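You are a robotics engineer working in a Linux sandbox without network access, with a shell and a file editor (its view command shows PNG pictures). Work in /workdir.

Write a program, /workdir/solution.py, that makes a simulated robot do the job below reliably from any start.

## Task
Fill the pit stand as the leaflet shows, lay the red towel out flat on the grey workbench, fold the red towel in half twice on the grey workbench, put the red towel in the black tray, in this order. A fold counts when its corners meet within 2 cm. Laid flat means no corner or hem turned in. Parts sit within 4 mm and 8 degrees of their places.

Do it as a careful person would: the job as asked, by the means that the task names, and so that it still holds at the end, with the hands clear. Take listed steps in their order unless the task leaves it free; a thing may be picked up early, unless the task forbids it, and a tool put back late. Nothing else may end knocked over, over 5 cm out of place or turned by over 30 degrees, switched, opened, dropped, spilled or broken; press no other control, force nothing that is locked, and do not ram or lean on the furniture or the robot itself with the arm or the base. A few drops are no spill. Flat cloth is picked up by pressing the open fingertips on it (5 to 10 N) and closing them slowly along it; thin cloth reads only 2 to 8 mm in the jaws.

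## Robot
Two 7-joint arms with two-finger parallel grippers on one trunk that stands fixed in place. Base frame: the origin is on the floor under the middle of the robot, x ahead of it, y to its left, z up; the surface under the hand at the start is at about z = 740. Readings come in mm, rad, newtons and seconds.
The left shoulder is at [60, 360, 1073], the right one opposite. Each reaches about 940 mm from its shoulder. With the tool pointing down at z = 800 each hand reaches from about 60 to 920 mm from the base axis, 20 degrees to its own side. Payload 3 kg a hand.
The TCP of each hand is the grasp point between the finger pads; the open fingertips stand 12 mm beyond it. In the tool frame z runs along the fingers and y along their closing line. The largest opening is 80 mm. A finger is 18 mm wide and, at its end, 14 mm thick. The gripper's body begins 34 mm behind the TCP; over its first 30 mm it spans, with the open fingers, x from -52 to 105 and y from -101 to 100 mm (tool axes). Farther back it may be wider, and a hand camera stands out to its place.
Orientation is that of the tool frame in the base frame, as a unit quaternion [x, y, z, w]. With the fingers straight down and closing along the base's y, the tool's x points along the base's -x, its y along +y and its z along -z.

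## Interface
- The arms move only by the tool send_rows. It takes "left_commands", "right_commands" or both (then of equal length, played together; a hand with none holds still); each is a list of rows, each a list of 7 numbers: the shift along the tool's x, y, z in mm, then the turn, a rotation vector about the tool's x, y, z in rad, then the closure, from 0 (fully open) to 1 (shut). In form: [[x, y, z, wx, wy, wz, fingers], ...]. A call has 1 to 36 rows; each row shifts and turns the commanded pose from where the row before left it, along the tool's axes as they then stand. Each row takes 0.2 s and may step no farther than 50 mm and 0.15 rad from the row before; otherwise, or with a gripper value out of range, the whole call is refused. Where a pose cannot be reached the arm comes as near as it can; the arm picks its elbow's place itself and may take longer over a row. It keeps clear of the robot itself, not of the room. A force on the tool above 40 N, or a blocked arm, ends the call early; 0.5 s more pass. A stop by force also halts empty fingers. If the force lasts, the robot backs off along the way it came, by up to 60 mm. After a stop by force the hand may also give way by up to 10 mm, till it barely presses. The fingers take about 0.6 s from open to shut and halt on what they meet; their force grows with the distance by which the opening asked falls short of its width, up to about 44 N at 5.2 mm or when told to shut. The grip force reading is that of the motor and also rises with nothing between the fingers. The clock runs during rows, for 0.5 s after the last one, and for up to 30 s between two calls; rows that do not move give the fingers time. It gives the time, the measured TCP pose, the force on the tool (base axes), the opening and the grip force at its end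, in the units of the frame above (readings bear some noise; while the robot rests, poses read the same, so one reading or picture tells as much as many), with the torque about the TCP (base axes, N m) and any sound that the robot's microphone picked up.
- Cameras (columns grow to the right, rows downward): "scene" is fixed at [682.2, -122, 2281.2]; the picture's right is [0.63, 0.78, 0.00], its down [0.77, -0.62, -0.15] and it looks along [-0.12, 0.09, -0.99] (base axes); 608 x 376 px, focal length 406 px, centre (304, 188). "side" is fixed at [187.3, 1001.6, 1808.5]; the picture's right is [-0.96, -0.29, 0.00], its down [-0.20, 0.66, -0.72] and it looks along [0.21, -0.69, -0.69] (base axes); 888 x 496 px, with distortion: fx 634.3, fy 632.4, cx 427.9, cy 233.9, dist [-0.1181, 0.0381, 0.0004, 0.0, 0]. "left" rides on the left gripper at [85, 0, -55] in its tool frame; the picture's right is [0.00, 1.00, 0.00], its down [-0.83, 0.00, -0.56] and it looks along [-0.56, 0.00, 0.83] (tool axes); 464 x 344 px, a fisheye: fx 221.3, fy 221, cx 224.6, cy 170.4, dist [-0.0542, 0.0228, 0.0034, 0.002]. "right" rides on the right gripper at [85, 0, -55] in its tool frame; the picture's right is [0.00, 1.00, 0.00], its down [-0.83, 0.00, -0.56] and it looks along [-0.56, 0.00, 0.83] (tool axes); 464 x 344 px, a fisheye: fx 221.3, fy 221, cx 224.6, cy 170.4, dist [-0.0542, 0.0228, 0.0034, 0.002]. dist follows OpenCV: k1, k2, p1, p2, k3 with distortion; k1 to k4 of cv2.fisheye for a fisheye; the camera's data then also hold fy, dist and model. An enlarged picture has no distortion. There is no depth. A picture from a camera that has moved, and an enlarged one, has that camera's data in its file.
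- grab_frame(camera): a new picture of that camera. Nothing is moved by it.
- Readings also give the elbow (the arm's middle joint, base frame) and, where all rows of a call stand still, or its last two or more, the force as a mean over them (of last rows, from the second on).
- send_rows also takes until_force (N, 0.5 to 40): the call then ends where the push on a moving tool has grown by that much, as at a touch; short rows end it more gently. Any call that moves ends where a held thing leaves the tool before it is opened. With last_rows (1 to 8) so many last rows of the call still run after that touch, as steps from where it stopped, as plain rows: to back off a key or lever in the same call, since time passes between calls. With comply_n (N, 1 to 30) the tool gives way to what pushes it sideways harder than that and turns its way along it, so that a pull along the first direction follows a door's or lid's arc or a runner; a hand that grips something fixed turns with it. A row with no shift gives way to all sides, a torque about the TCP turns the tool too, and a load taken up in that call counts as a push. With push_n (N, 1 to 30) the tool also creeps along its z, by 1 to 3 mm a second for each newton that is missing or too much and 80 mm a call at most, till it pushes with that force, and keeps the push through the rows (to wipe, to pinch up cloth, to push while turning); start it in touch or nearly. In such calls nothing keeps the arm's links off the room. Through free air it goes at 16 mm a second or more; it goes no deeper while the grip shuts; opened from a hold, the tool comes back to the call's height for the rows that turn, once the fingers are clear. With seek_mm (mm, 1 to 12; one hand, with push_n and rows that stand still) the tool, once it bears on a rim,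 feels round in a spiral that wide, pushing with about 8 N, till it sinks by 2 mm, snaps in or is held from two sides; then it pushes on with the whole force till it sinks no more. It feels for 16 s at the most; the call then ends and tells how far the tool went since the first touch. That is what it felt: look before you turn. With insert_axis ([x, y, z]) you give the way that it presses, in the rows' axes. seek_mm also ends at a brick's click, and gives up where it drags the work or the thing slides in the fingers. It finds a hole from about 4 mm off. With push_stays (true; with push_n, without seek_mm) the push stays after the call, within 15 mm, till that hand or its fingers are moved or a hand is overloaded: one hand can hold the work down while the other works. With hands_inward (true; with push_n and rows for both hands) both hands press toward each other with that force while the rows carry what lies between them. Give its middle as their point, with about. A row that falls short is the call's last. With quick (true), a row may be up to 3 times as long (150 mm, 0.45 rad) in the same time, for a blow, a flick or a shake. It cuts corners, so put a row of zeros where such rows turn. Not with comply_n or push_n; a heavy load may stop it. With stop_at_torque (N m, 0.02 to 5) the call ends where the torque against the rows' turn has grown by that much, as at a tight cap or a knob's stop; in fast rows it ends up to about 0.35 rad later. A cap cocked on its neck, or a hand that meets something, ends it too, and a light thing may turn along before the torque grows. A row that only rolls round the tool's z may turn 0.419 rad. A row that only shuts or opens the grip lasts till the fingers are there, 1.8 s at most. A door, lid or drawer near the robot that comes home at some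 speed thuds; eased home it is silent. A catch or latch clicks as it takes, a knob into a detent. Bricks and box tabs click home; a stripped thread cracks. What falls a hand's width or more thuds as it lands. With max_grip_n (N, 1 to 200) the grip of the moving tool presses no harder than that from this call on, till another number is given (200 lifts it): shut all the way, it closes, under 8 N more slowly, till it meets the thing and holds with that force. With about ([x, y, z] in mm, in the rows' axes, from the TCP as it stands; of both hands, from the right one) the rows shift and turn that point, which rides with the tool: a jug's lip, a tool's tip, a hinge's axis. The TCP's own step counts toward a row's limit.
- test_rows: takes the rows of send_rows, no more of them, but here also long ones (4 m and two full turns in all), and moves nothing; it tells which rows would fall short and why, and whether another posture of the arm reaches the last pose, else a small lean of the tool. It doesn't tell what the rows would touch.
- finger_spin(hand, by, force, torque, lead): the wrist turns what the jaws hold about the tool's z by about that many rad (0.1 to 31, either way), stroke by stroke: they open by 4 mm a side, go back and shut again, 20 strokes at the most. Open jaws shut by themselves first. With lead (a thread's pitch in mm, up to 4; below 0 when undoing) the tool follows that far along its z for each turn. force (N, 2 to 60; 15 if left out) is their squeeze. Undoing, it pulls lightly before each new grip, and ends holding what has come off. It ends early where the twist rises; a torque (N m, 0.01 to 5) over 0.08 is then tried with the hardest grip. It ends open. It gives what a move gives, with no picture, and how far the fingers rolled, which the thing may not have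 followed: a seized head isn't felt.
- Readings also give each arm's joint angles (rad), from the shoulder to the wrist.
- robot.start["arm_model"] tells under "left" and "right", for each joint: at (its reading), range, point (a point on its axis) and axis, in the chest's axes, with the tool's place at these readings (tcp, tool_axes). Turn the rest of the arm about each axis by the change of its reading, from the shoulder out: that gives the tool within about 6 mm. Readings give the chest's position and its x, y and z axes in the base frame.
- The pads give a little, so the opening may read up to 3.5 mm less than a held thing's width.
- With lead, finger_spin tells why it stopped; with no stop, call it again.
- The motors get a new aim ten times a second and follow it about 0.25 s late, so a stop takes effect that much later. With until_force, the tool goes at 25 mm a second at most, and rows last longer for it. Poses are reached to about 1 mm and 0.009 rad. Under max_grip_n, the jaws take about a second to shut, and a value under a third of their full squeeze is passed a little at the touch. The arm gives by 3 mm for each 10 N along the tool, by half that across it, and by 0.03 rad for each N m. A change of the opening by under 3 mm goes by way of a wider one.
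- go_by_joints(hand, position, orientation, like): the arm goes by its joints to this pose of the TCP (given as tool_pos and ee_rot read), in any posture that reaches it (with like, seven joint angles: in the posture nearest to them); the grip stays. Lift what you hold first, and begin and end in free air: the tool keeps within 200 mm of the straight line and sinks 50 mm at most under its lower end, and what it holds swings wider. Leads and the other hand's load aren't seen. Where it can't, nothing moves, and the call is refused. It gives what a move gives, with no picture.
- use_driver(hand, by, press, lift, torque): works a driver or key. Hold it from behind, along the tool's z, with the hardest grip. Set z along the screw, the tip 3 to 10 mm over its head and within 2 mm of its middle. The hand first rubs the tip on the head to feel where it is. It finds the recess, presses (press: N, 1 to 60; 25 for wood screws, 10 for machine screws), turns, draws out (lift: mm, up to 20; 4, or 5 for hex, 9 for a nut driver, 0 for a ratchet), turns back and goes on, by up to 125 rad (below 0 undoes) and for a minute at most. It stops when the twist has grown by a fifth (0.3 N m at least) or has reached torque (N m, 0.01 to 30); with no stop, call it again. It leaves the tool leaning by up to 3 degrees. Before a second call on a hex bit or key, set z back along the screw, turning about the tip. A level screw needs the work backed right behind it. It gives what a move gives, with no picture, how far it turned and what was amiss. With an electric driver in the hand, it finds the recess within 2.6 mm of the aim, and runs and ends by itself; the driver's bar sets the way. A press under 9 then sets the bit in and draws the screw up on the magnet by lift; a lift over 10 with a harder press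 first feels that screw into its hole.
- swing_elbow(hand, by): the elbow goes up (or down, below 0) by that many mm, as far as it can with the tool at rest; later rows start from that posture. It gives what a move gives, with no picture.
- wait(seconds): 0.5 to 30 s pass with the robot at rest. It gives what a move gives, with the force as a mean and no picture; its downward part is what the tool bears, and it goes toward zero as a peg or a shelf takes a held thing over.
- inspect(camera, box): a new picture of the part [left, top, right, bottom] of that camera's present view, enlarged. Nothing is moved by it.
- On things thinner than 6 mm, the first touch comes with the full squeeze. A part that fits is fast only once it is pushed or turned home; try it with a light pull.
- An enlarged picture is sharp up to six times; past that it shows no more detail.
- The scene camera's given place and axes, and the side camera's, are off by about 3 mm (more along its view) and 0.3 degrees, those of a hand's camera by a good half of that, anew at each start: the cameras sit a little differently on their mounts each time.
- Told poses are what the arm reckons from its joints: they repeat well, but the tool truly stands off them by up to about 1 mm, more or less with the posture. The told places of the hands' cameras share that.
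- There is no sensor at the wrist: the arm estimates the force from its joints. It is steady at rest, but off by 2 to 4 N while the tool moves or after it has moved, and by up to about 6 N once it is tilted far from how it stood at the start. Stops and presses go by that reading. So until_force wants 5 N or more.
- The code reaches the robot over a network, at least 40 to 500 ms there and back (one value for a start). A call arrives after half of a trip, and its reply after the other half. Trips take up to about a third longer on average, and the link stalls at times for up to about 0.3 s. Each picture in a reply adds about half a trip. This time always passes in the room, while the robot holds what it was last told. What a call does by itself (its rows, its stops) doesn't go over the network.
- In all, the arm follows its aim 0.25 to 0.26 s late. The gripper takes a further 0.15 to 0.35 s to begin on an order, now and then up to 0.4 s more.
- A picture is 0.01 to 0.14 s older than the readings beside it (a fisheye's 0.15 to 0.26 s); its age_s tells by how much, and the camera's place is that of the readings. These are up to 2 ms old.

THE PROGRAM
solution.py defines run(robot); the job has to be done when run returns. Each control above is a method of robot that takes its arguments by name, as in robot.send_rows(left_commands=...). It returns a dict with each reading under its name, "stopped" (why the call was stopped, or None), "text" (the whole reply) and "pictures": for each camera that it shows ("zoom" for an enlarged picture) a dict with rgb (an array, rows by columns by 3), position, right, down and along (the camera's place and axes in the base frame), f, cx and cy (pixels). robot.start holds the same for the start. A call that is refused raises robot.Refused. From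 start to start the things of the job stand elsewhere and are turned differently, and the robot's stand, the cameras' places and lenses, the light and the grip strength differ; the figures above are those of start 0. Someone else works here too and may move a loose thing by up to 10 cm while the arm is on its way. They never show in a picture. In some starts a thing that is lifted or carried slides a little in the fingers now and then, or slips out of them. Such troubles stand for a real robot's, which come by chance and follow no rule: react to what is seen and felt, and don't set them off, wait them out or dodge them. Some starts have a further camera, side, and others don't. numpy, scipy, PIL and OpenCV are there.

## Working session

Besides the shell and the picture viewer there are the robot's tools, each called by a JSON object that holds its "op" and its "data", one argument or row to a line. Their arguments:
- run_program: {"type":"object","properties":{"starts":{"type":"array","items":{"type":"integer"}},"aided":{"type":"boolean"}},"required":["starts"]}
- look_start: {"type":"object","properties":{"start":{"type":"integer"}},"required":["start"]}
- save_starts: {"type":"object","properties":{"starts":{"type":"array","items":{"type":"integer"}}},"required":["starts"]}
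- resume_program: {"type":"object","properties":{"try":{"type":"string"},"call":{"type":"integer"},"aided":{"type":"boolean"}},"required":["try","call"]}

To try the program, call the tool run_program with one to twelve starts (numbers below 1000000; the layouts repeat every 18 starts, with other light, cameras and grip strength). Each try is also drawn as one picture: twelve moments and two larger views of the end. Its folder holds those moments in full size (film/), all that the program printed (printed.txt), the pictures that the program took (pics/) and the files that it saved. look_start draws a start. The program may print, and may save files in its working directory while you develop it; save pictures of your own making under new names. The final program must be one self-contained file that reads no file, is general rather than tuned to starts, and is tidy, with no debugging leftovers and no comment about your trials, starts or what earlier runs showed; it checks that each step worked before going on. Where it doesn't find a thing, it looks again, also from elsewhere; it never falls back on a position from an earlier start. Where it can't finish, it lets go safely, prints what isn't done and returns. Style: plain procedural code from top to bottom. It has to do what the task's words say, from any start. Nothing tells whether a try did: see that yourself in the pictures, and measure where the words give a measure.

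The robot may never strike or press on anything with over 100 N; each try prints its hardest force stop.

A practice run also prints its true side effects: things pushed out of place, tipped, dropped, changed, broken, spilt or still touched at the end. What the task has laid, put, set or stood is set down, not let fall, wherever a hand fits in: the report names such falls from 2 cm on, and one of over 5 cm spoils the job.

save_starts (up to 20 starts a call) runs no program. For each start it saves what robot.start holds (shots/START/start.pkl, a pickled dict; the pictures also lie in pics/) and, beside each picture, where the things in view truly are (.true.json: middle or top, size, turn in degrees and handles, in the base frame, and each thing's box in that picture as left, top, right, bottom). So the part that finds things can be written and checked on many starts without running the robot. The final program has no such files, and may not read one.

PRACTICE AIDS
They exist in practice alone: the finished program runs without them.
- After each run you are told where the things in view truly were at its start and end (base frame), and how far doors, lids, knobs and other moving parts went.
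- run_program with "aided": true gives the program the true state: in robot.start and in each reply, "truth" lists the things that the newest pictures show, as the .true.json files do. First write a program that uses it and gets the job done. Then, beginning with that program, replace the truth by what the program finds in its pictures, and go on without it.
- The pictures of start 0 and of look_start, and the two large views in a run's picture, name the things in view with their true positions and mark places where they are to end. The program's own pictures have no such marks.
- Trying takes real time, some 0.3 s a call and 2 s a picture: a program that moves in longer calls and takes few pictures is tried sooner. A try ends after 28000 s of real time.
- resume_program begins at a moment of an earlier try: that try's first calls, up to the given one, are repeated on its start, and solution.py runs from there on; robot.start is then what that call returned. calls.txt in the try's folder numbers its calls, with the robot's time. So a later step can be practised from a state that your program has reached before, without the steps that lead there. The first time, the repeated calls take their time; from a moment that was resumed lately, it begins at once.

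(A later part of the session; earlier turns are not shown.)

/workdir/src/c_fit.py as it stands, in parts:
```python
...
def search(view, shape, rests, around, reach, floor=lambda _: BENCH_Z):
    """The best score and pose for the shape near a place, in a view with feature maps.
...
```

View /workdir/tmp/m1.png

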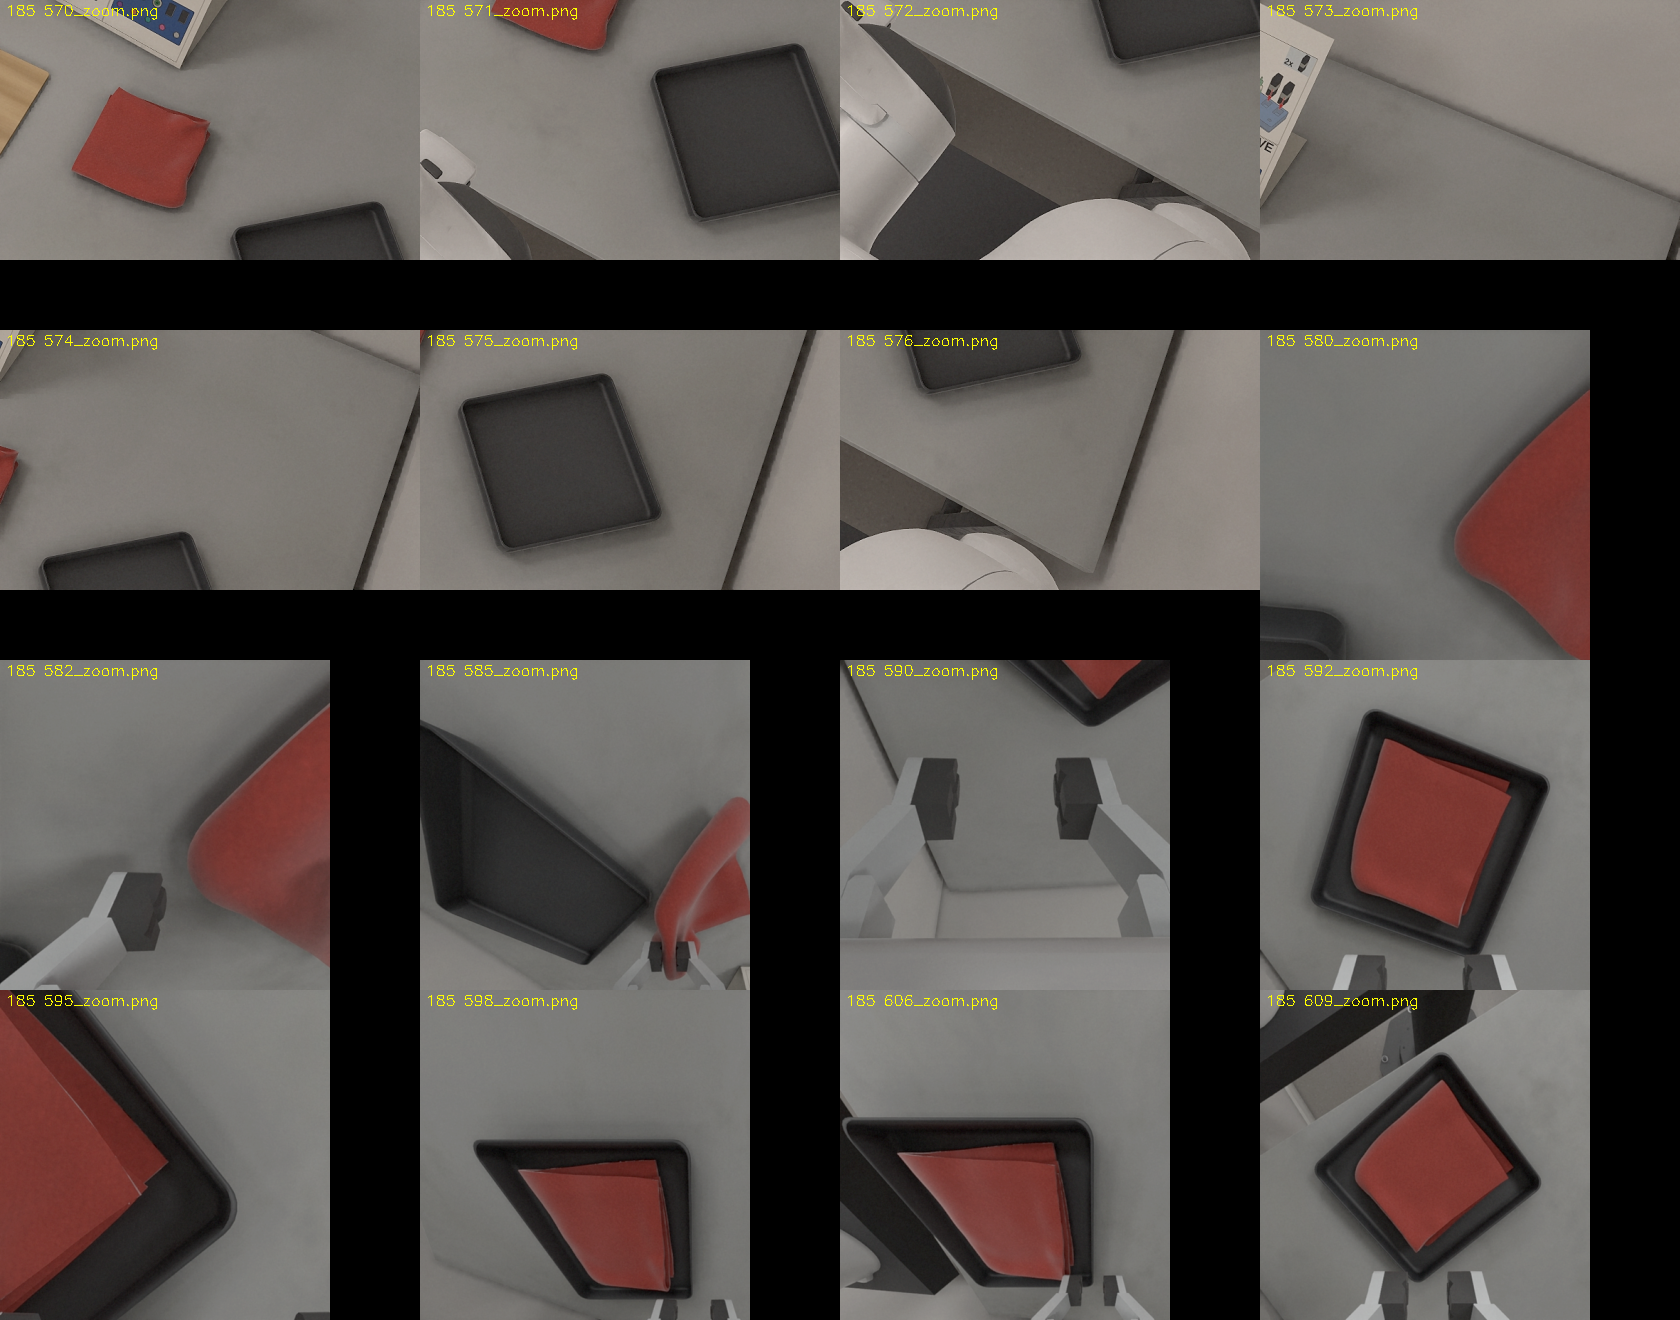

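View /workdir/tmp/m.png

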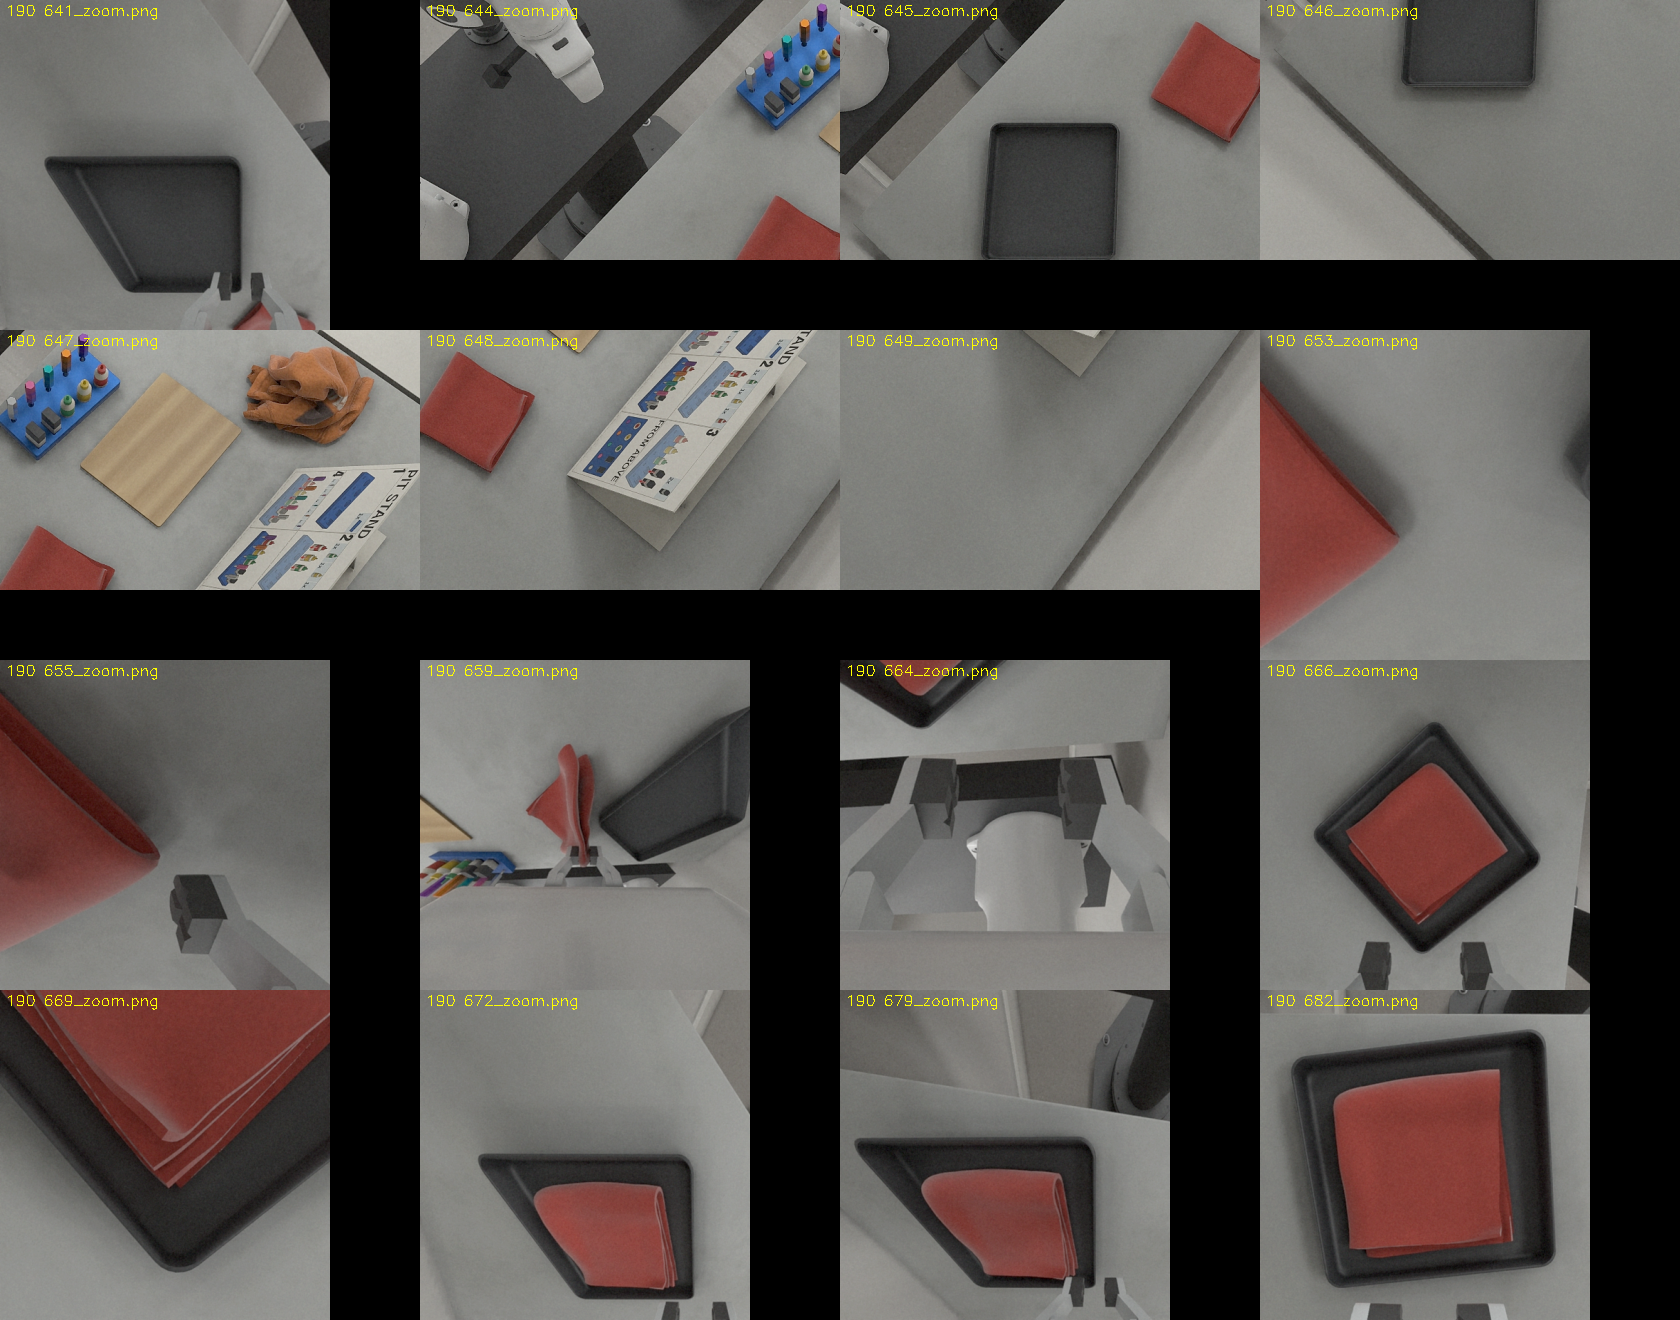

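```bash
cd /workdir; for f in y8 y9 z2; do echo "== $f"; cat tmp/$f.py; done; cat src/dev.py
```

```text
== y8
__name__='x'
exec(open('/workdir/tmp/y7.py').read())
R=[]
for run,n,seen,tag,c,P in piles(sys.argv[1]):
    k=2 if np.ptp(c[:,0])<100 else 1
    if tag=='top_3' and k==1: far=P; f=c[np.argsort(-c[:,0])[:2]]; o=np.argsort(-c[:,0]); o=[*o[:2][np.argsort(c[o[:2],2])],*o[2:][np.argsort(-c[o[2:],2])]]; Lx=length(c[o[0]]-c[o[3]]); a=(c[o[1]]-c[o[0]])[:2]
    if tag=='top_3' and k==2: op=P
    if tag=='top_2':
        R.append([int(run[-3:]),Lx,*a,*(far[3]-far[4]),*(c[o[1:]]-c[o[0]])[:,:2].ravel(),spread(c),spread(op),*(P[0]-P[4]),*(P[3]-P[4]),spread(P)])
print('    run  Lx   A\'true   A\'est    A\'      B\'       B     D  est  endjut  endtop  D')
for r in R: print(''.join('%4.0f'%x for x in r))
print(''.join('%4.0f'%x for x in np.mean(R,0))); print(''.join('%4.0f'%x for x in np.std(R,0)))
== y9
import sys,glob,re,numpy as np
R=[]
for run in sys.argv[1:]:
  for d in sorted(glob.glob('/workdir/runs/%s_*'%run)):
    L=open(d+'/log.txt').read().split('\n'); c=None; piles=[]; cs=[]; pin=''
    for l in L:
        m=re.search(r'TOWEL (\w+) .*?(\[\[.*\]\])',l)
        if m: c=np.array(eval(m.group(2)),float)
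        if ' pile ' in l: piles.append(l.split('pile ')[1])
        if ' corner ' in l: cs.append(re.search(r'\[(.*?)\]',l).group(1).split()[:2])
        m=re.search(r'GAPS \[(.*?)\] folds 1',l)
        if m and piles:
            o=np.argsort(c[:,0]); near=sorted(c[o[:2]],key=lambda p:p[2]); far=sorted(c[o[2:]],key=lambda p:p[2])
            ex=far[0]-near[0]; ex[2]=0; ex/=np.linalg.norm(ex); ey=np.cross([0,0,1],ex)
            v=[(p[1]-p[0])@np.array([ex,ey,[0,0,1]]).T for p in (near,far)]
            R.append(np.concatenate(v)); print(d[-12:],'near',v[0].round(),'far',v[1].round(),'|%.0f %.0f|'%tuple(np.hypot(*x[:2]) for x in v),'est',m.group(1),piles[-2],cs[-2:])
        if 'GAPS' in l: piles=[]
R=np.array(R); print(np.median(R,0).round(1),R.std(0).round(1))
== z2
import re,glob,ast,numpy as np,sys
np.set_printoptions(precision=0,suppress=True,linewidth=200)
def rot(a): a=np.radians(a); return np.array([[np.cos(a),-np.sin(a)],[np.sin(a),np.cos(a)]])
rows=[]
for f in sorted(sum((glob.glob('runs/%s_*/log.txt'%p) for p in sys.argv[1:]),[])):
    L=open(f).read().split('\n'); last=None; order=None; tr=None; held=False; sheet=0
    for l in L:
        if ' sheet ' in l: sheet=float(re.search(r'\] (-?\d+) aside',l).group(1))
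        if ' transfer ' in l:
            try: tr=float(l.split()[-1]); lean=re.search(r'\(.*?\)',l).group(0)
            except: tr=None
        m=re.search(r'TOWEL (\w+) ([\d.]+) top \S+ (\[\[.*\]\])',l)
        if not m: continue
        c=np.array(ast.literal_eval(m.group(3)),float)
        if m.group(1)=='seen' and float(m.group(2))>.93:
            d=c[:,:2]-c[:,:2].mean(0); order=[int(np.argmax(d@v)) for v in ((1,1),(1,-1),(-1,-1),(-1,1))]
            e=c[order[0]]+c[order[1]]-c[order[2]]-c[order[3]]; ang=np.degrees(np.arctan2(e[1],e[0]))
        if m.group(1)=='held': held=True; h=c
        elif m.group(1)=='seen':
            if held and order and tr:
                b=(last[order][1:,:2]-last[order][0,:2])@rot(ang); a=(c[order][1:,:2]-c[order][0,:2])@rot(tr+135); hh=(h[order][1:,:2]-h[order][0,:2])@rot(ang)
                D=lambda p:np.linalg.norm(np.vstack([p,[0,0]])[:,None]-np.vstack([p,[0,0]]),axis=2).max()
                print(f[5:-8].replace('start',''),lean,'turn %3.0f'%(tr+135-ang),b.ravel(),'pinch',(hh-b)[1],'d',(a-b).ravel(),'%.0f %.0f'%(D(b),D(a))); rows.append([tr+135-ang,*b.ravel(),*(a-b).ravel()])
            held=False; last=c
rows=np.array(rows); np.save('tmp/z2.npy',rows); np.set_printoptions(precision=1); print(np.median(rows,0)); print(rows.std(0))
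import pickle, time
np.set_printoptions(precision=1, suppress=True, linewidth=200)
def log(*a):
    with open('log.txt','a') as f: print('%6.1f #%d'%(S['now'].get('time_s',0),S.get('ncall',0)),*a,file=f)
_call=call
def call(control,**a):
    S['ncall']=S.get('ncall',0)+1
    r=_call(control,**a)
    if control!='inspect':
        with open('joints.txt','a') as f: print(S['ncall'],r['time_s'],control[:4],*[x for h in HANDS for x in (np.round(r[h+'_joint angles'],2).tolist(),np.round(r[h+'_tool_pos']).astype(int).tolist(),r[h+'_width'],int(length(r[h+'_ft_force'])))],file=f)
    if r.get('time_s',0)>PAR.get('cap',1e9): raise TimeoutError
    for l in r['text'].split('\n'):
        if not l.startswith(('left_','right_','time_s','chest','left joints','right joints','stops so','hardest press')) and len(l)>6 and 'of its own' not in l: log('  >>',control,l[:260])
    if r.get('truth'): S['lasttruth']=r['truth']
    for t in r.get('truth') or []:
        S.setdefault('truth',{})[t['name']]=t
    return r
def keep(v):
    S['nview']=n=S.get('nview',0)+1; v['n']=n
    pickle.dump(dict(v,truth=S.get('lasttruth'),now={k:x for k,x in S['now'].items() if k not in('pictures','text','arm_model','truth')}),open('v%03d.pkl'%n,'wb')); log('view',n,v['camera'])
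    return v
_look=look; _chart=chart
def look(*a,**k): return keep(_look(*a,**k))
def chart(*a,**k): return keep(_chart(*a,**k))
import traceback
def _wrap(name,after):
    f=globals()[name]
    def g(*a,**k):
        r=f(*a,**k); after(r,*a,**k); return r
    globals()[name]=g
_wrap('find_part',lambda r,v,p,*a,**k: log('find',p['name'],v['camera'],'%.2f'%S['score'],None if r is None else (carry(r,middle_of(SHAPES[p['kind']])),r[:3,2])))
_pick=pick
def pick(*a): log('plan',S['plan']); return _pick(*a)
_wrap('look_at_held',lambda r,h: log('held',h,S['score'],'w %.1f'%width_of(h),place_of(S['held'][h][1]),S['held'][h][1][:3,2]*57.3,err(S['held'][h][0],r,pose_of(h))))
def err(part,pose,tool):
    c=carry(pose,middle_of(SHAPES[part['kind']])); ts=[t for t in S.get('lasttruth') or [] if part['kind'] in t['name']]
    if not ts: return ''
    t=min(ts,key=lambda t:length(t['centre']-c)); tilt=np.degrees(np.arccos(np.clip(pose[2,2],-1,1)))
    return 'err %.1f %.1f %.1f / %.0f'%(*((c-t['centre'])@tool[:3,:3]),min(tilt-t['tilt'],tilt-180+t['tilt'],key=abs))
PAR={}
def tw(tag):
    t=[t for t in S.get('lasttruth') or [] if t['name']=='red towel']
    if t:
        c=np.array(t[0]['own_corners']); d=length(c[:,None,:2]-c[None,:,:2])
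        log('TOWEL',tag,t[0]['lies_open'],'top',t[0]['top_z'],c.astype(int).tolist(),np.sort(d[np.triu_indices(4,1)]).round())
def peek(tag,hand=None):
    hand=hand or max(HANDS,key=lambda h:pose_of(h)[0,3]-pose_of(h)[2,3]); keep(enlarge(hand,(90,50),(360,290))); tw(tag)
def dump():
    pickle.dump({k:v for k,v in S.items() if k not in('robot','now','cameras')},open('S%d.pkl'%S['ncall'],'wb'))
_tend=globals().get('tend_towel')
def tend_towel(): log('STEP'); dump(); return _tend()
def force_on(hand): return np.array(S['now'][hand + '_ft_force'])
```

```bash
cd /workdir; cat > tmp/z9.py <<'E'
import re,glob,ast,numpy as np,sys
np.set_printoptions(precision=0,suppress=True,linewidth=200)
def rot(a): a=np.radians(a); return np.array([[np.cos(a),-np.sin(a)],[np.sin(a),np.cos(a)]])
for f in sorted(sum((glob.glob('runs/%s_*/log.txt'%p) for p in sys.argv[1:]),[])):
    L=open(f).read().split('\n'); order=None; tr=None; pile=None; c=None
    for l in L:
        if ' transfer ' in l:
            try: tr=float(l.split()[-1])
            except: tr=None
        if ' pile ' in l: pile=l.split('pile ')[1]
        m=re.search(r'TOWEL (\w+) ([\d.]+) top \S+ (\[\[.*\]\])',l)
        if m:
            c=np.array(ast.literal_eval(m.group(3)),float)
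            if m.group(1)=='seen' and float(m.group(2))>.93:
                d=c[:,:2]-c[:,:2].mean(0); order=[int(np.argmax(d@v)) for v in ((1,1),(1,-1),(-1,-1),(-1,1))]
        m=re.search(r'GAPS \[(.*?)\] folds 2 tray True',l)
        if m and pile and order and tr:
            a=(c[order][:,:2]-c[order][0,:2])@rot(tr+135)
            D=np.linalg.norm(a[:,None]-a,axis=2).max()
            print(f[5:-8].replace('start',''),a[1:].ravel(),'3-top',a[2]-a[3],'z',c[order][:,2]-740,'D %.0f'%D,'est',m.group(1),pile)
        if 'GAPS' in l: pile=None
E
python3 tmp/z9.py 037 038 039 040 041 045; python3 tmp/z2.py 039 040 041 045
```

```text
039_138 [-1. -1. -3. -7. -8.  4.] 3-top [  5. -11.] z [ 7. 13. 19. 27.] D 12 est 10.2 [[0, -4], [0, -4], [-10, 0], [-8, 0]]
039_139 [ -1.  -2.   3. -10. -13.  -3.] 3-top [16. -8.] z [ 8. 16. 22. 31.] D 17 est 13.8 [[0, -1], [0, -1], [-1, 0], [-11, -9]]
039_140 [ 5. -3. 10. -9. -6. -5.] 3-top [16. -4.] z [ 7. 13. 19. 30.] D 16 est 15. [[0, -6], [0, -6], [-6, 0], [-15, -5]]
039_141 [  5.  -3.  10. -18.  -2. -13.] 3-top [12. -4.] z [ 7. 12. 19. 28.] D 20 est 13.4 [[0, -6], [-2, -1], [-3, 0], [-13, -8]]
039_142 [ 2. -1. 10. -1. -5.  7.] 3-top [15. -7.] z [ 7. 13. 17. 27.] D 16 est 16. [[0, 0], [0, 0], [0, 0], [-16, 0]]
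039_143 [  1.  -5.  -5. -20. -14. -15.] 3-top [10. -4.] z [ 7. 21. 19. 26.] D 21 est 17.4 [[0, -3], [0, -3], [-3, 0], [-2, -17]]
039_143 [ -1.  -2.   3.  -4. -17.   6.] 3-top [ 21. -10.] z [18. 23. 34. 28.] D 23 est 22.3 [[0, -7], [-6, 0], [-6, 0], [-22, -4]]
039_144 [ -3. -12.  -4. -23.  -6. -13.] 3-top [  2. -10.] z [ 8. 14. 19. 26.] D 23 est 12.5 [[0, 0], [0, 0], [0, 0], [-3, -12]]
039_145 [ -1. -10.  -8. -11. -12.  -9.] 3-top [ 4. -2.] z [ 8. 13. 19. 27.] D 15 est 14.5 [[0, 0], [0, 0], [0, 0], [-12, -9]]
039_146 [  1.  -8.  -8. -14.  -2. -10.] 3-top [-6. -4.] z [ 7. 13. 19. 27.] D 16 est 10.5 [[0, -1], [0, -1], [-2, 0], [0, -10]]
039_148 [  2.  -4.  10. -15.  -4. -13.] 3-top [14. -2.] z [ 7. 19. 19. 32.] D 18 est 19.7 [[0, -16], [-10, -1], [-12, 0], [-15, -13]]
039_149 [  7. -11.   3.  -8.   0.  -6.] 3-top [ 2. -2.] z [ 8. 13. 17. 26.] D 13 est 13.9 [[0, -13], [-5, -1], [-6, 0], [-7, -5]]
040_150 [ 6.  0. 10. -1. -5.  2.] 3-top [15. -3.] z [ 7. 13. 18. 29.] D 15 est 15.5 [[0, -2], [-1, -1], [-2, 0], [-15, 0]]
040_151 [ -6. -14.   2. -10. -15.  -4.] 3-top [17. -6.] z [ 7. 13. 19. 29.] D 18 est 17.5 [[0, -12], [-6, 0], [-6, 0], [-17, -8]]
040_153 [  2.  -3.   4.  -1. -11.   1.] 3-top [15. -2.] z [ 7. 12. 18. 25.] D 15 est 14.5 [[0, -2], [0, -1], [-2, 0], [-14, 0]]
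040_154 [  3.  -5.  -5. -13. -17.  -9.] 3-top [12. -4.] z [ 7. 12. 20. 28.] D 21 est 21.8 [[0, -4], [0, -4], [-6, 0], [-12, -21]]
040_155 [ 8. -4.  6. -4. -0. -4.] 3-top [6. 1.] z [10. 15. 20. 36.] D 9 est 10. [[0, -4], [0, -4], [-9, 0], [-10, -3]]
040_156 [  3.  -1.   7.  -6. -11.  -1.] 3-top [18. -5.] z [ 7. 13. 18. 35.] D 19 est 15.2 [[0, -5], [-4, -1], [-5, 0], [-15, -3]]
040_161 [ -2.  -4.  -0.  -4. -12.  -5.] 3-top [11.  1.] z [36. 41. 51. 51.] D 13 est 17.4 [[0, -2], [0, -2], [-2, 0], [-16, -8]]
040_161 [  2.  -1.   2.  -1. -15.  -6.] 3-top [17.  4.] z [ 7. 12. 17. 26.] D 17 est 17.4 [[0, -2], [0, -2], [-3, 0], [-16, -10]]
040_162 [ 2. -3. 11. -5. -6.  1.] 3-top [17. -6.] z [ 7. 13. 19. 35.] D 18 est 15.7 [[0, 0], [0, 0], [0, 0], [-16, 0]]
040_165 [ -0.  -4.   7. -10. -10.  -3.] 3-top [18. -7.] z [ 7. 15. 20. 38.] D 19 est 22.5 [[0, -11], [-8, -1], [-9, 0], [-22, -8]]
040_167 [ 1.  3. 14. -1. -6.  4.] 3-top [20. -5.] z [ 7. 12. 17. 32.] D 20 est 18.3 [[0, -1], [0, -1], [-1, 0], [-18, 0]]
041_168 [ 11. -13.  13. -13.  13. -12.] 3-top [ 0. -1.] z [ 8. 10. 16. 25.] D 19 est 23.1 [[0, -16], [-1, -12], [-17, 0], [-3, -10]]
041_168 [  2.  -2.   4.  -9. -13.  -6.] 3-top [17. -3.] z [10. 16. 23. 38.] D 17 est 20.2 [[0, -3], [-3, -1], [-4, 0], [-20, -8]]
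041_169 [  4.  -6.   7. -11.   5. -14.] 3-top [1. 3.] z [ 7. 16. 20. 33.] D 15 est 15.1 [[0, -12], [-7, 0], [-7, 0], [0, -13]]
041_171 [  2. -16.  -7. -11.  -6. -14.] 3-top [-1.  2.] z [ 7. 13. 18. 26.] D 16 est 15.4 [[0, 0], [0, 0], [0, 0], [-6, -14]]
041_173 [ 2. -3.  6. -9. -1. -8.] 3-top [ 7. -1.] z [ 7. 12. 19. 27.] D 10 est 11.2 [[0, -8], [-3, -3], [-8, 0], [-8, -3]]
041_174 [  1.  -5.   8.  -5. -10.   3.] 3-top [17. -8.] z [ 7. 15. 22. 34.] D 19 est 17.2 [[0, -6], [0, -6], [-7, 0], [-17, -3]]
041_175 [  1.  -5.   2.  -8. -12.  -6.] 3-top [14. -2.] z [ 8. 16. 21. 34.] D 14 est 19.4 [[0, -8], [-3, -1], [-4, 0], [-19, -7]]
041_176 [ 8. -4. 19. -3. 19. -3.] 3-top [ 1. -1.] z [ 9. 13. 16. 22.] D 20 est 1. [[0, -1], [0, -1], [-1, 0], [-1, 0]]
041_177 [ 2. -3.  8. -2. -7. -0.] 3-top [15. -2.] z [ 8. 13. 18. 28.] D 15 est 14.3 [[0, -3], [-1, 0], [-2, 0], [-14, 0]]
041_178 [  8. -12.   8. -16.   2. -11.] 3-top [ 7. -6.] z [11. 12. 18. 26.] D 18 est 18.7 [[0, -16], [-9, -1], [-10, 0], [-8, -10]]
041_179 [  3. -12.  -2. -16.  -0. -12.] 3-top [-2. -4.] z [ 8. 13. 19. 25.] D 16 est 13.9 [[0, -13], [-5, -1], [-6, 0], [-5, -13]]
045_172 [ -1.  -1.   4.  -0. -10.   3.] 3-top [15. -3.] z [ 7. 13. 18. 24.] D 15 est 16. [[0, -1], [0, -1], [-1, 0], [-16, 0]]
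039_138 (-90, 0) turn  40 [-2.  5. -2. -2. -5.  8.] pinch [0. 0.] d [ 1. -6. -1. -5. -3. -4.] 10 12
039_139 (-90, 0) turn  40 [ -1.   5.  -1.   4. -16.   4.] pinch [0. 0.] d [ -0.  -7.   4. -14.   3.  -7.] 16 17
039_140 (-90, 0) turn  56 [ 4.  1.  9. -0. -5. -4.] pinch [1. 0.] d [ 1. -4.  1. -9. -1. -2.] 14 16
039_141 (-90, 0) turn  33 [ 3.  0.  7. -0. -1. -3.] pinch [-1. -1.] d [  2.  -3.   3. -18.  -1. -10.] 9 20
039_142 (-90, 0) turn  41 [ 2.  6. 12.  7. -3.  7.] pinch [0. 0.] d [ 0. -7. -2. -8. -2. -0.] 15 16
039_143 (-90, 0) turn  36 [ 4. -3.  7. -3. -3. -6.] pinch [0. 0.] d [-2. -4. -2. -7. -5.  2.] 10 14
039_143 (-90, 0) turn  33 [  0.   1.   6.   2. -11.   2.] pinch [0. 0.] d [ -1.  -5.  -6. -10.  -6.  -5.] 17 17
039_143 (-90, 8) turn  32 [ 0.  2. -0. -3. -6. -7.] pinch [-1. -1.] d [  1.  -7.  -4. -17.  -8.  -8.] 11 21
039_143 (-90, 0) turn  33 [ -2.   3.   5.   5. -17.   8.] pinch [-1.  0.] d [ 1. -5. -2. -9. -0. -3.] 22 23
039_143 (-90, 0) turn  32 [ -6.   3.   7.  -2. -11.   2.] pinch [-2. -4.] d [  4.  -9.  -4. -28.  -7. -22.] 18 30
039_144 (-90, 0) turn  40 [-1. -7. -3. -7. -3. -5.] pinch [ 1. -1.] d [ -1.  -5.  -1. -16.  -3.  -8.] 8 23
039_145 (-90, 0) turn  40 [-1. -3. -1.  0. -2.  0.] pinch [-1. -1.] d [  0.  -7.  -7. -11. -10.  -9.] 3 15
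039_146 (-90, 0) turn  40 [-1. -4. -7. -5. -4. -5.] pinch [0. 0.] d [ 2. -4. -1. -9.  2. -5.] 9 16
039_148 (-90, 0) turn  26 [ 3.  2.  7. -0. -2. -2.] pinch [-0. -1.] d [ -1.  -6.   3. -14.  -2. -11.] 9 18
039_149 (-90, 0) turn  39 [ 3. -7. -1.  2.  1. -3.] pinch [-0. -1.] d [  4.  -4.   4. -10.  -0.  -3.] 10 13
040_150 (-90, 0) turn  38 [ 2.  5.  9. 10. -3.  4.] pinch [-0.  1.] d [  4.  -5.   1. -11.  -2.  -2.] 13 15
040_151 (-90, 0) turn  30 [  0. -13.   4.   3. -11.   2.] pinch [ 1. -1.] d [ -6.  -1.  -2. -13.  -4.  -6.] 19 18
040_153 (-90, 0) turn  30 [ 2.  4.  1. 10. -9.  5.] pinch [-1. -0.] d [ -0.  -7.   3. -11.  -2.  -4.] 11 15
040_154 (-90, 0) turn  42 [ -0.  -2.  -2.   3. -10.  -1.] pinch [-0. -1.] d [  3.  -3.  -3. -16.  -7.  -9.] 10 21
040_155 (-90, 0) turn  31 [ 5.  3.  2.  9. -3.  5.] pinch [-1. -1.] d [  3.  -7.   4. -13.   3.  -9.] 9 9
040_156 (-90, 0) turn  40 [ 3.  6.  7.  9. -9.  4.] pinch [-1. -1.] d [ -0.  -7.  -0. -15.  -2.  -5.] 17 19
040_161 (-90, 0) turn  49 [-1. -3.  3.  4. -5.  7.] pinch [-1. -6.] d [ -1.  -1.  -3.  -8.  -7. -12.] 11 13
040_161 (-90, 0) turn  37 [ 4.  8.  6. 10. -9.  1.] pinch [-0. -1.] d [ -3.  -9.  -4. -11.  -6.  -7.] 17 17
040_162 (-90, 0) turn  37 [ 1. -0.  9.  1. -6. -3.] pinch [-0. -1.] d [ 1. -3.  2. -7.  0.  4.] 16 18
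040_165 (90, 0) turn  39 [ 0.  2.  6.  5. -5.  3.] pinch [-0. -2.] d [ -0.  -6.   1. -15.  -5.  -6.] 11 19
040_167 (-90, 0) turn  39 [-2.  9. 12. 13. -6. 10.] pinch [-0. -1.] d [  3.  -6.   1. -14.  -0.  -6.] 18 20
041_168 (-90, 0) turn  38 [ 5. -7.  5. -1.  7. -6.] pinch [-1. -0.] d [  6.  -6.   8. -12.   6.  -6.] 9 19
041_168 (-90, 0) turn  40 [ 3.  1.  3.  5. -8.  3.] pinch [-1. -1.] d [ -1.  -4.   1. -14.  -5.  -9.] 11 17
041_169 (-90, 0) turn  41 [ 4. -1.  3.  1.  6. -9.] pinch [-1. -0.] d [  0.  -5.   4. -12.  -1.  -5.] 11 15
041_171 (-90, 0) turn  44 [ 3. -7. -3. -2. -1. -7.] pinch [-1.  0.] d [-1. -9. -4. -9. -5. -7.] 8 16
041_173 (-90, 0) turn  40 [-2.  1.  0.  3.  0. -3.] pinch [0. 0.] d [  4.  -4.   6. -12.  -1.  -5.] 6 10
041_174 (-90, 0) turn  30 [ 2. -3.  8. -0. -8.  4.] pinch [-1.  0.] d [-1. -2. -0. -4. -2. -1.] 16 19
041_175 (-90, 0) turn  41 [ 4.  3.  5.  5. -2.  2.] pinch [ 1. -1.] d [ -3.  -8.  -3. -13. -10.  -8.] 8 14
041_176 (90, 0) turn  41 [ 6.  3. 12.  6.  8.  7.] pinch [0. 0.] d [  2.  -7.   8. -10.  11. -10.] 13 20
041_177 (-90, 0) turn  48 [ 2.  2.  4. 10. -5.  6.] pinch [-1. -0.] d [  0.  -5.   4. -12.  -2.  -6.] 11 15
041_178 (-90, 0) turn  43 [ 5. -6.  5.  0.  4.  1.] pinch [ 0. -1.] d [  3.  -6.   3. -17.  -2. -12.] 8 18
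041_179 (-90, 0) turn  34 [ 4. -3.  1. -7. -1. -8.] pinch [-1.  0.] d [ -1.  -8.  -3. -10.   1.  -4.] 8 16
045_172 (-90, 0) turn  42 [ -3.   5.  -2.  11. -13.   9.] pinch [ 1. -1.] d [  3.  -6.   7. -12.   3.  -6.] 16 15
[ 39.4   1.9   1.4   4.4   2.6  -4.8   1.8   0.3  -5.6   0.2 -11.8  -2.1  -6.1]
[5.8 2.7 4.8 4.6 5.  5.6 5.2 2.3 2.  3.7 4.1 4.1 4.4]
```

```bash
cd /workdir; for r in 039 040 041; do echo == $r; grep -h "^FOLD_OFFSET\|^GATHERED" $(ls -d runs/${r}_* | head -1)/solution.py; done; cat > tmp/z10.py <<'E'
import re,glob,ast,numpy as np,sys
np.set_printoptions(precision=0,suppress=True,linewidth=200)
def rot(a): a=np.radians(a); return np.array([[np.cos(a),-np.sin(a)],[np.sin(a),np.cos(a)]])
for p in sys.argv[1:]:
  R=[]
  for f in sorted(glob.glob('runs/%s_*/log.txt'%p)):
    L=open(f).read().split('\n'); order=None; tr=None; pile=None; c=None
    for l in L:
        if ' pile ' in l: pile=l.split('pile ')[1]
        m=re.search(r'TOWEL (\w+) ([\d.]+) top \S+ (\[\[.*\]\])',l)
        if m:
            c=np.array(ast.literal_eval(m.group(3)),float)
            if m.group(1)=='seen' and float(m.group(2))>.93:
                d=c[:,:2]-c[:,:2].mean(0); order=[int(np.argmax(d@v)) for v in ((1,1),(1,-1),(-1,-1),(-1,1))]
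                e=c[order[0]]+c[order[1]]-c[order[2]]-c[order[3]]; ang=np.degrees(np.arctan2(e[1],e[0]))
        m=re.search(r'GAPS \[(.*?)\] folds 2 tray False',l)
        if m and pile and order:
            a=(c[order][:,:2]-c[order][0,:2])@rot(ang)
            D=np.linalg.norm(a[:,None]-a,axis=2).max(); R.append(a[1:].ravel())
            print(f[5:-8].replace('start',''),a[1:].ravel(),'z',c[order][3,2]-740,'D %.0f'%D,'est',m.group(1))
        if 'GAPS' in l: pile=None
  print(np.median(R,0))
E
python3 tmp/z10.py 039 040 041; for d in runs/046_*; do echo $d $(tail -1 $d/calls.txt); done
```

```text
== 039
GATHERED = {1: {'left': 38.0, 'right': 30.0}, 2: {'left': 25.0, 'right': 30.0}}
FOLD_OFFSET = {1: {'left': 11.0, 'right': 3.0}, 2: {'left': -4.0, 'right': -2.0}}
== 040
GATHERED = {1: {'left': 36.0, 'right': 29.0}, 2: {'left': 25.0, 'right': 30.0}}
FOLD_OFFSET = {1: {'left': 11.0, 'right': 3.0}, 2: {'left': -8.0, 'right': -4.0}}
== 041
GATHERED = {1: {'left': 37.0, 'right': 30.0}, 2: {'left': 25.0, 'right': 30.0}}
FOLD_OFFSET = {1: {'left': 13.0, 'right': 3.0}, 2: {'left': -5.0, 'right': -1.0}}
039_138 [-2.  5. -2. -2. -5.  8.] z 22.0 D 10 est 14.2 15.5
039_139 [ 1.  5.  9.  2. -3. -6.] z 24.0 D 14 est 22.3 23.2
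039_139 [  0.   3.   4.   4. -13.  -1.] z 28.0 D 18 est 21.   6.5
039_139 [ -1.   5.  -1.   4. -16.   4.] z 28.0 D 16 est 16.2 18. 
039_140 [  9. -10.  -2.  -1.  -2. -10.] z 21.0 D 14 est 21.7 10.7
039_140 [ 4.  1.  9. -0. -5. -4.] z 27.0 D 14 est 12.4 16.8
039_141 [ 3.  0.  7. -0. -1. -3.] z 25.0 D 9 est  8.  15.2
039_142 [ 2.  6. 12.  7. -3.  7.] z 25.0 D 15 est 16.4 23.6
039_143 [  3.   3.   7.   2. -10.   1.] z 26.0 D 17 est 17.8 25.5
039_143 [ 4. -3.  7. -3. -3. -6.] z 26.0 D 10 est 9.2 6.4
039_143 [  0.   1.   6.   2. -11.   2.] z 24.0 D 17 est 16.   9.6
039_143 [ 0.  2. -0. -3. -6. -7.] z 22.0 D 11 est 10.4 12.5
039_143 [ -2.   3.   5.   5. -17.   8.] z 20.0 D 22 est 19.7 15.4
039_143 [ -6.   3.   7.  -2. -11.   2.] z 31.0 D 18 est 17.4 21.7
039_144 [-1. -7. -3. -7. -3. -5.] z 22.0 D 8 est  5.4 18.1
039_145 [-1. -3. -1.  0. -2.  0.] z 23.0 D 3 est 4.1 9.6
039_146 [-1. -4. -7. -5. -4. -5.] z 27.0 D 9 est  5.5 13. 
039_148 [ -0.   7.   4.   3. -14.   4.] z 27.0 D 18 est 20.   8.1
039_148 [ 3.  2.  7. -0. -2. -2.] z 28.0 D 9 est 16.9  3.9
039_149 [ 3. -7. -1.  2.  1. -3.] z 22.0 D 10 est 12.4 18.4
[ 0.  2.  4. -0. -4. -1.]
040_150 [ 2.  5.  9. 10. -3.  4.] z 24.0 D 13 est 15.8 14.2
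040_151 [ 3. -1.  6. 11. -2.  8.] z 24.0 D 13 est 19.7 29.1
040_151 [ -1.   4.  -2.  12. -13.  13.] z 24.0 D 18 est 20.1 34.5
040_151 [  2.  -2.   0.   7. -18.   0.] z 27.0 D 20 est 22.6  9.2
040_151 [  0. -13.   4.   3. -11.   2.] z 22.0 D 19 est 15.  10.7
040_153 [-1.  4.  5. 13. -6.  8.] z 24.0 D 14 est 19.  26.8
040_153 [ 1.  6.  3. 14. -4. 11.] z 29.0 D 14 est 27.1 24.7
040_153 [ 2.  4.  1. 10. -9.  5.] z 21.0 D 11 est 15.6 11.4
040_154 [ -0.  -2.  -2.   3. -10.  -1.] z 25.0 D 10 est 10.9 13.5
040_155 [-3.  8.  6. 13. -2. 11.] z 23.0 D 14 est 19.3 28.3
040_155 [ 5.  2.  2. 12. -9. -1.] z 28.0 D 17 est 16.6 29.5
040_155 [-2.  6. 17. 12.  4. 11.] z 31.0 D 21 est 23.1 26.9
040_155 [ 5.  3.  2.  9. -3.  5.] z 32.0 D 9 est 12.  16.2
040_156 [ 3.  6.  7.  9. -9.  4.] z 31.0 D 17 est 14.4 18. 
040_159 [ 1.  5. 19. 14.  6. 12.] z 19.0 D 23 est 20.6 29.5
040_159 [ 0.  9. 14. 13.  4.  6.] z 27.0 D 19 est 18.  25.3
040_159 [ 2. -0.  4.  3. -5.  9.] z 26.0 D 12 est 42.4
040_161 [-1. -3.  3.  4. -5.  7.] z 27.0 D 11 est 13.3
040_161 [ 4.  8.  6. 10. -9.  1.] z 22.0 D 17 est 16.4
040_162 [-2.  1. 10. 12. -8. 10.] z 28.0 D 18 est 17.  33.6
040_162 [ 3.  4. 15. 11. -0.  6.] z 34.0 D 19 est 18.1 25.5
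040_162 [ 0.  8.  0. 16. -8. 11.] z 27.0 D 16 est 19.2 20.6
040_162 [ 1. -0.  9.  1. -6. -3.] z 33.0 D 16 est 15.9 17.1
040_165 [  3.   6.   5.   8. -15.   2.] z 26.0 D 21 est 24.5 12. 
040_165 [ 0.  2.  6.  5. -5.  3.] z 35.0 D 11 est 16. 13.
040_167 [-2.  9. 12. 13. -6. 10.] z 26.0 D 18 est 17.2 17.7
[ 1.  4.  5. 11. -6.  6.]
041_168 [ 5. -7.  5. -1.  7. -6.] z 21.0 D 9 est  9.4 13.3
041_168 [  0.  -1.  -2.  -2. -17.  -1.] z 30.0 D 17 est 24.5 10.3
041_168 [ -1.   5.   3.   0. -18. -14.] z 23.0 D 25 est 23.6 18.9
041_168 [ 3.  1.  3.  5. -8.  3.] z 35.0 D 11 est 15.3  8.9
041_169 [ 6. -8. -4.  3. -1. -2.] z 24.0 D 15 est 18.4 19.9
041_169 [-1.  6.  7.  7. -8. -9.] z 30.0 D 22 est 21.5 19.7
041_169 [ 4. -1.  3.  1.  6. -9.] z 29.0 D 11 est 10.8 10.4
041_171 [ 3. -7. -3. -2. -1. -7.] z 22.0 D 8 est 9.3 7.9
041_172 [ 9. -8. -6.  1. -8.  0.] z 22.0 D 19 est 25.1 14.7
041_173 [-2.  1.  0.  3.  0. -3.] z 22.0 D 6 est  5.7 11.3
041_174 [ 2. -3.  8. -0. -8.  4.] z 32.0 D 16 est 14.7  7.7
041_175 [ 3. -2. 11.  7.  0.  4.] z 24.0 D 13 est 11.9 33.3
041_175 [ 4.  3.  5.  5. -2.  2.] z 31.0 D 8 est 13.4  5.6
041_176 [ 6.  3. 12.  6.  8.  7.] z 20.0 D 13 est  5.4 18.4
041_177 [  9. -15.  -6.  -5.  -5.  -9.] z 22.0 D 18 est 21.7 17.7
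041_177 [ 2.  2.  4. 10. -5.  6.] z 24.0 D 11 est 11.2 19.1
041_178 [ 5. -6.  5.  0.  4.  1.] z 21.0 D 8 est 10.  16.3
041_179 [ 4. -3.  1. -7. -1. -8.] z 22.0 D 8 est 7.9 9.2
[ 3. -2.  3.  1. -2. -2.]
runs/046_start180 524 1039.8 s go_by_joints
runs/046_start181 599 999.1 s go_by_joints
runs/046_start182 604 1092.2 s go_by_joints
runs/046_start183 564 910.7 s go_by_joints
runs/046_start184 603 957.3 s go_by_joints
runs/046_start185 561 915.6 s go_by_joints
runs/046_start186 573 996.6 s go_by_joints
runs/046_start187 519 969.1 s go_by_joints
runs/046_start188 1172 2173.2 s go_by_joints
runs/046_start189 730 1228.4 s go_by_joints
runs/046_start190 632 1100.9 s go_by_joints
runs/046_start191 528 973.1 s go_by_joints
```

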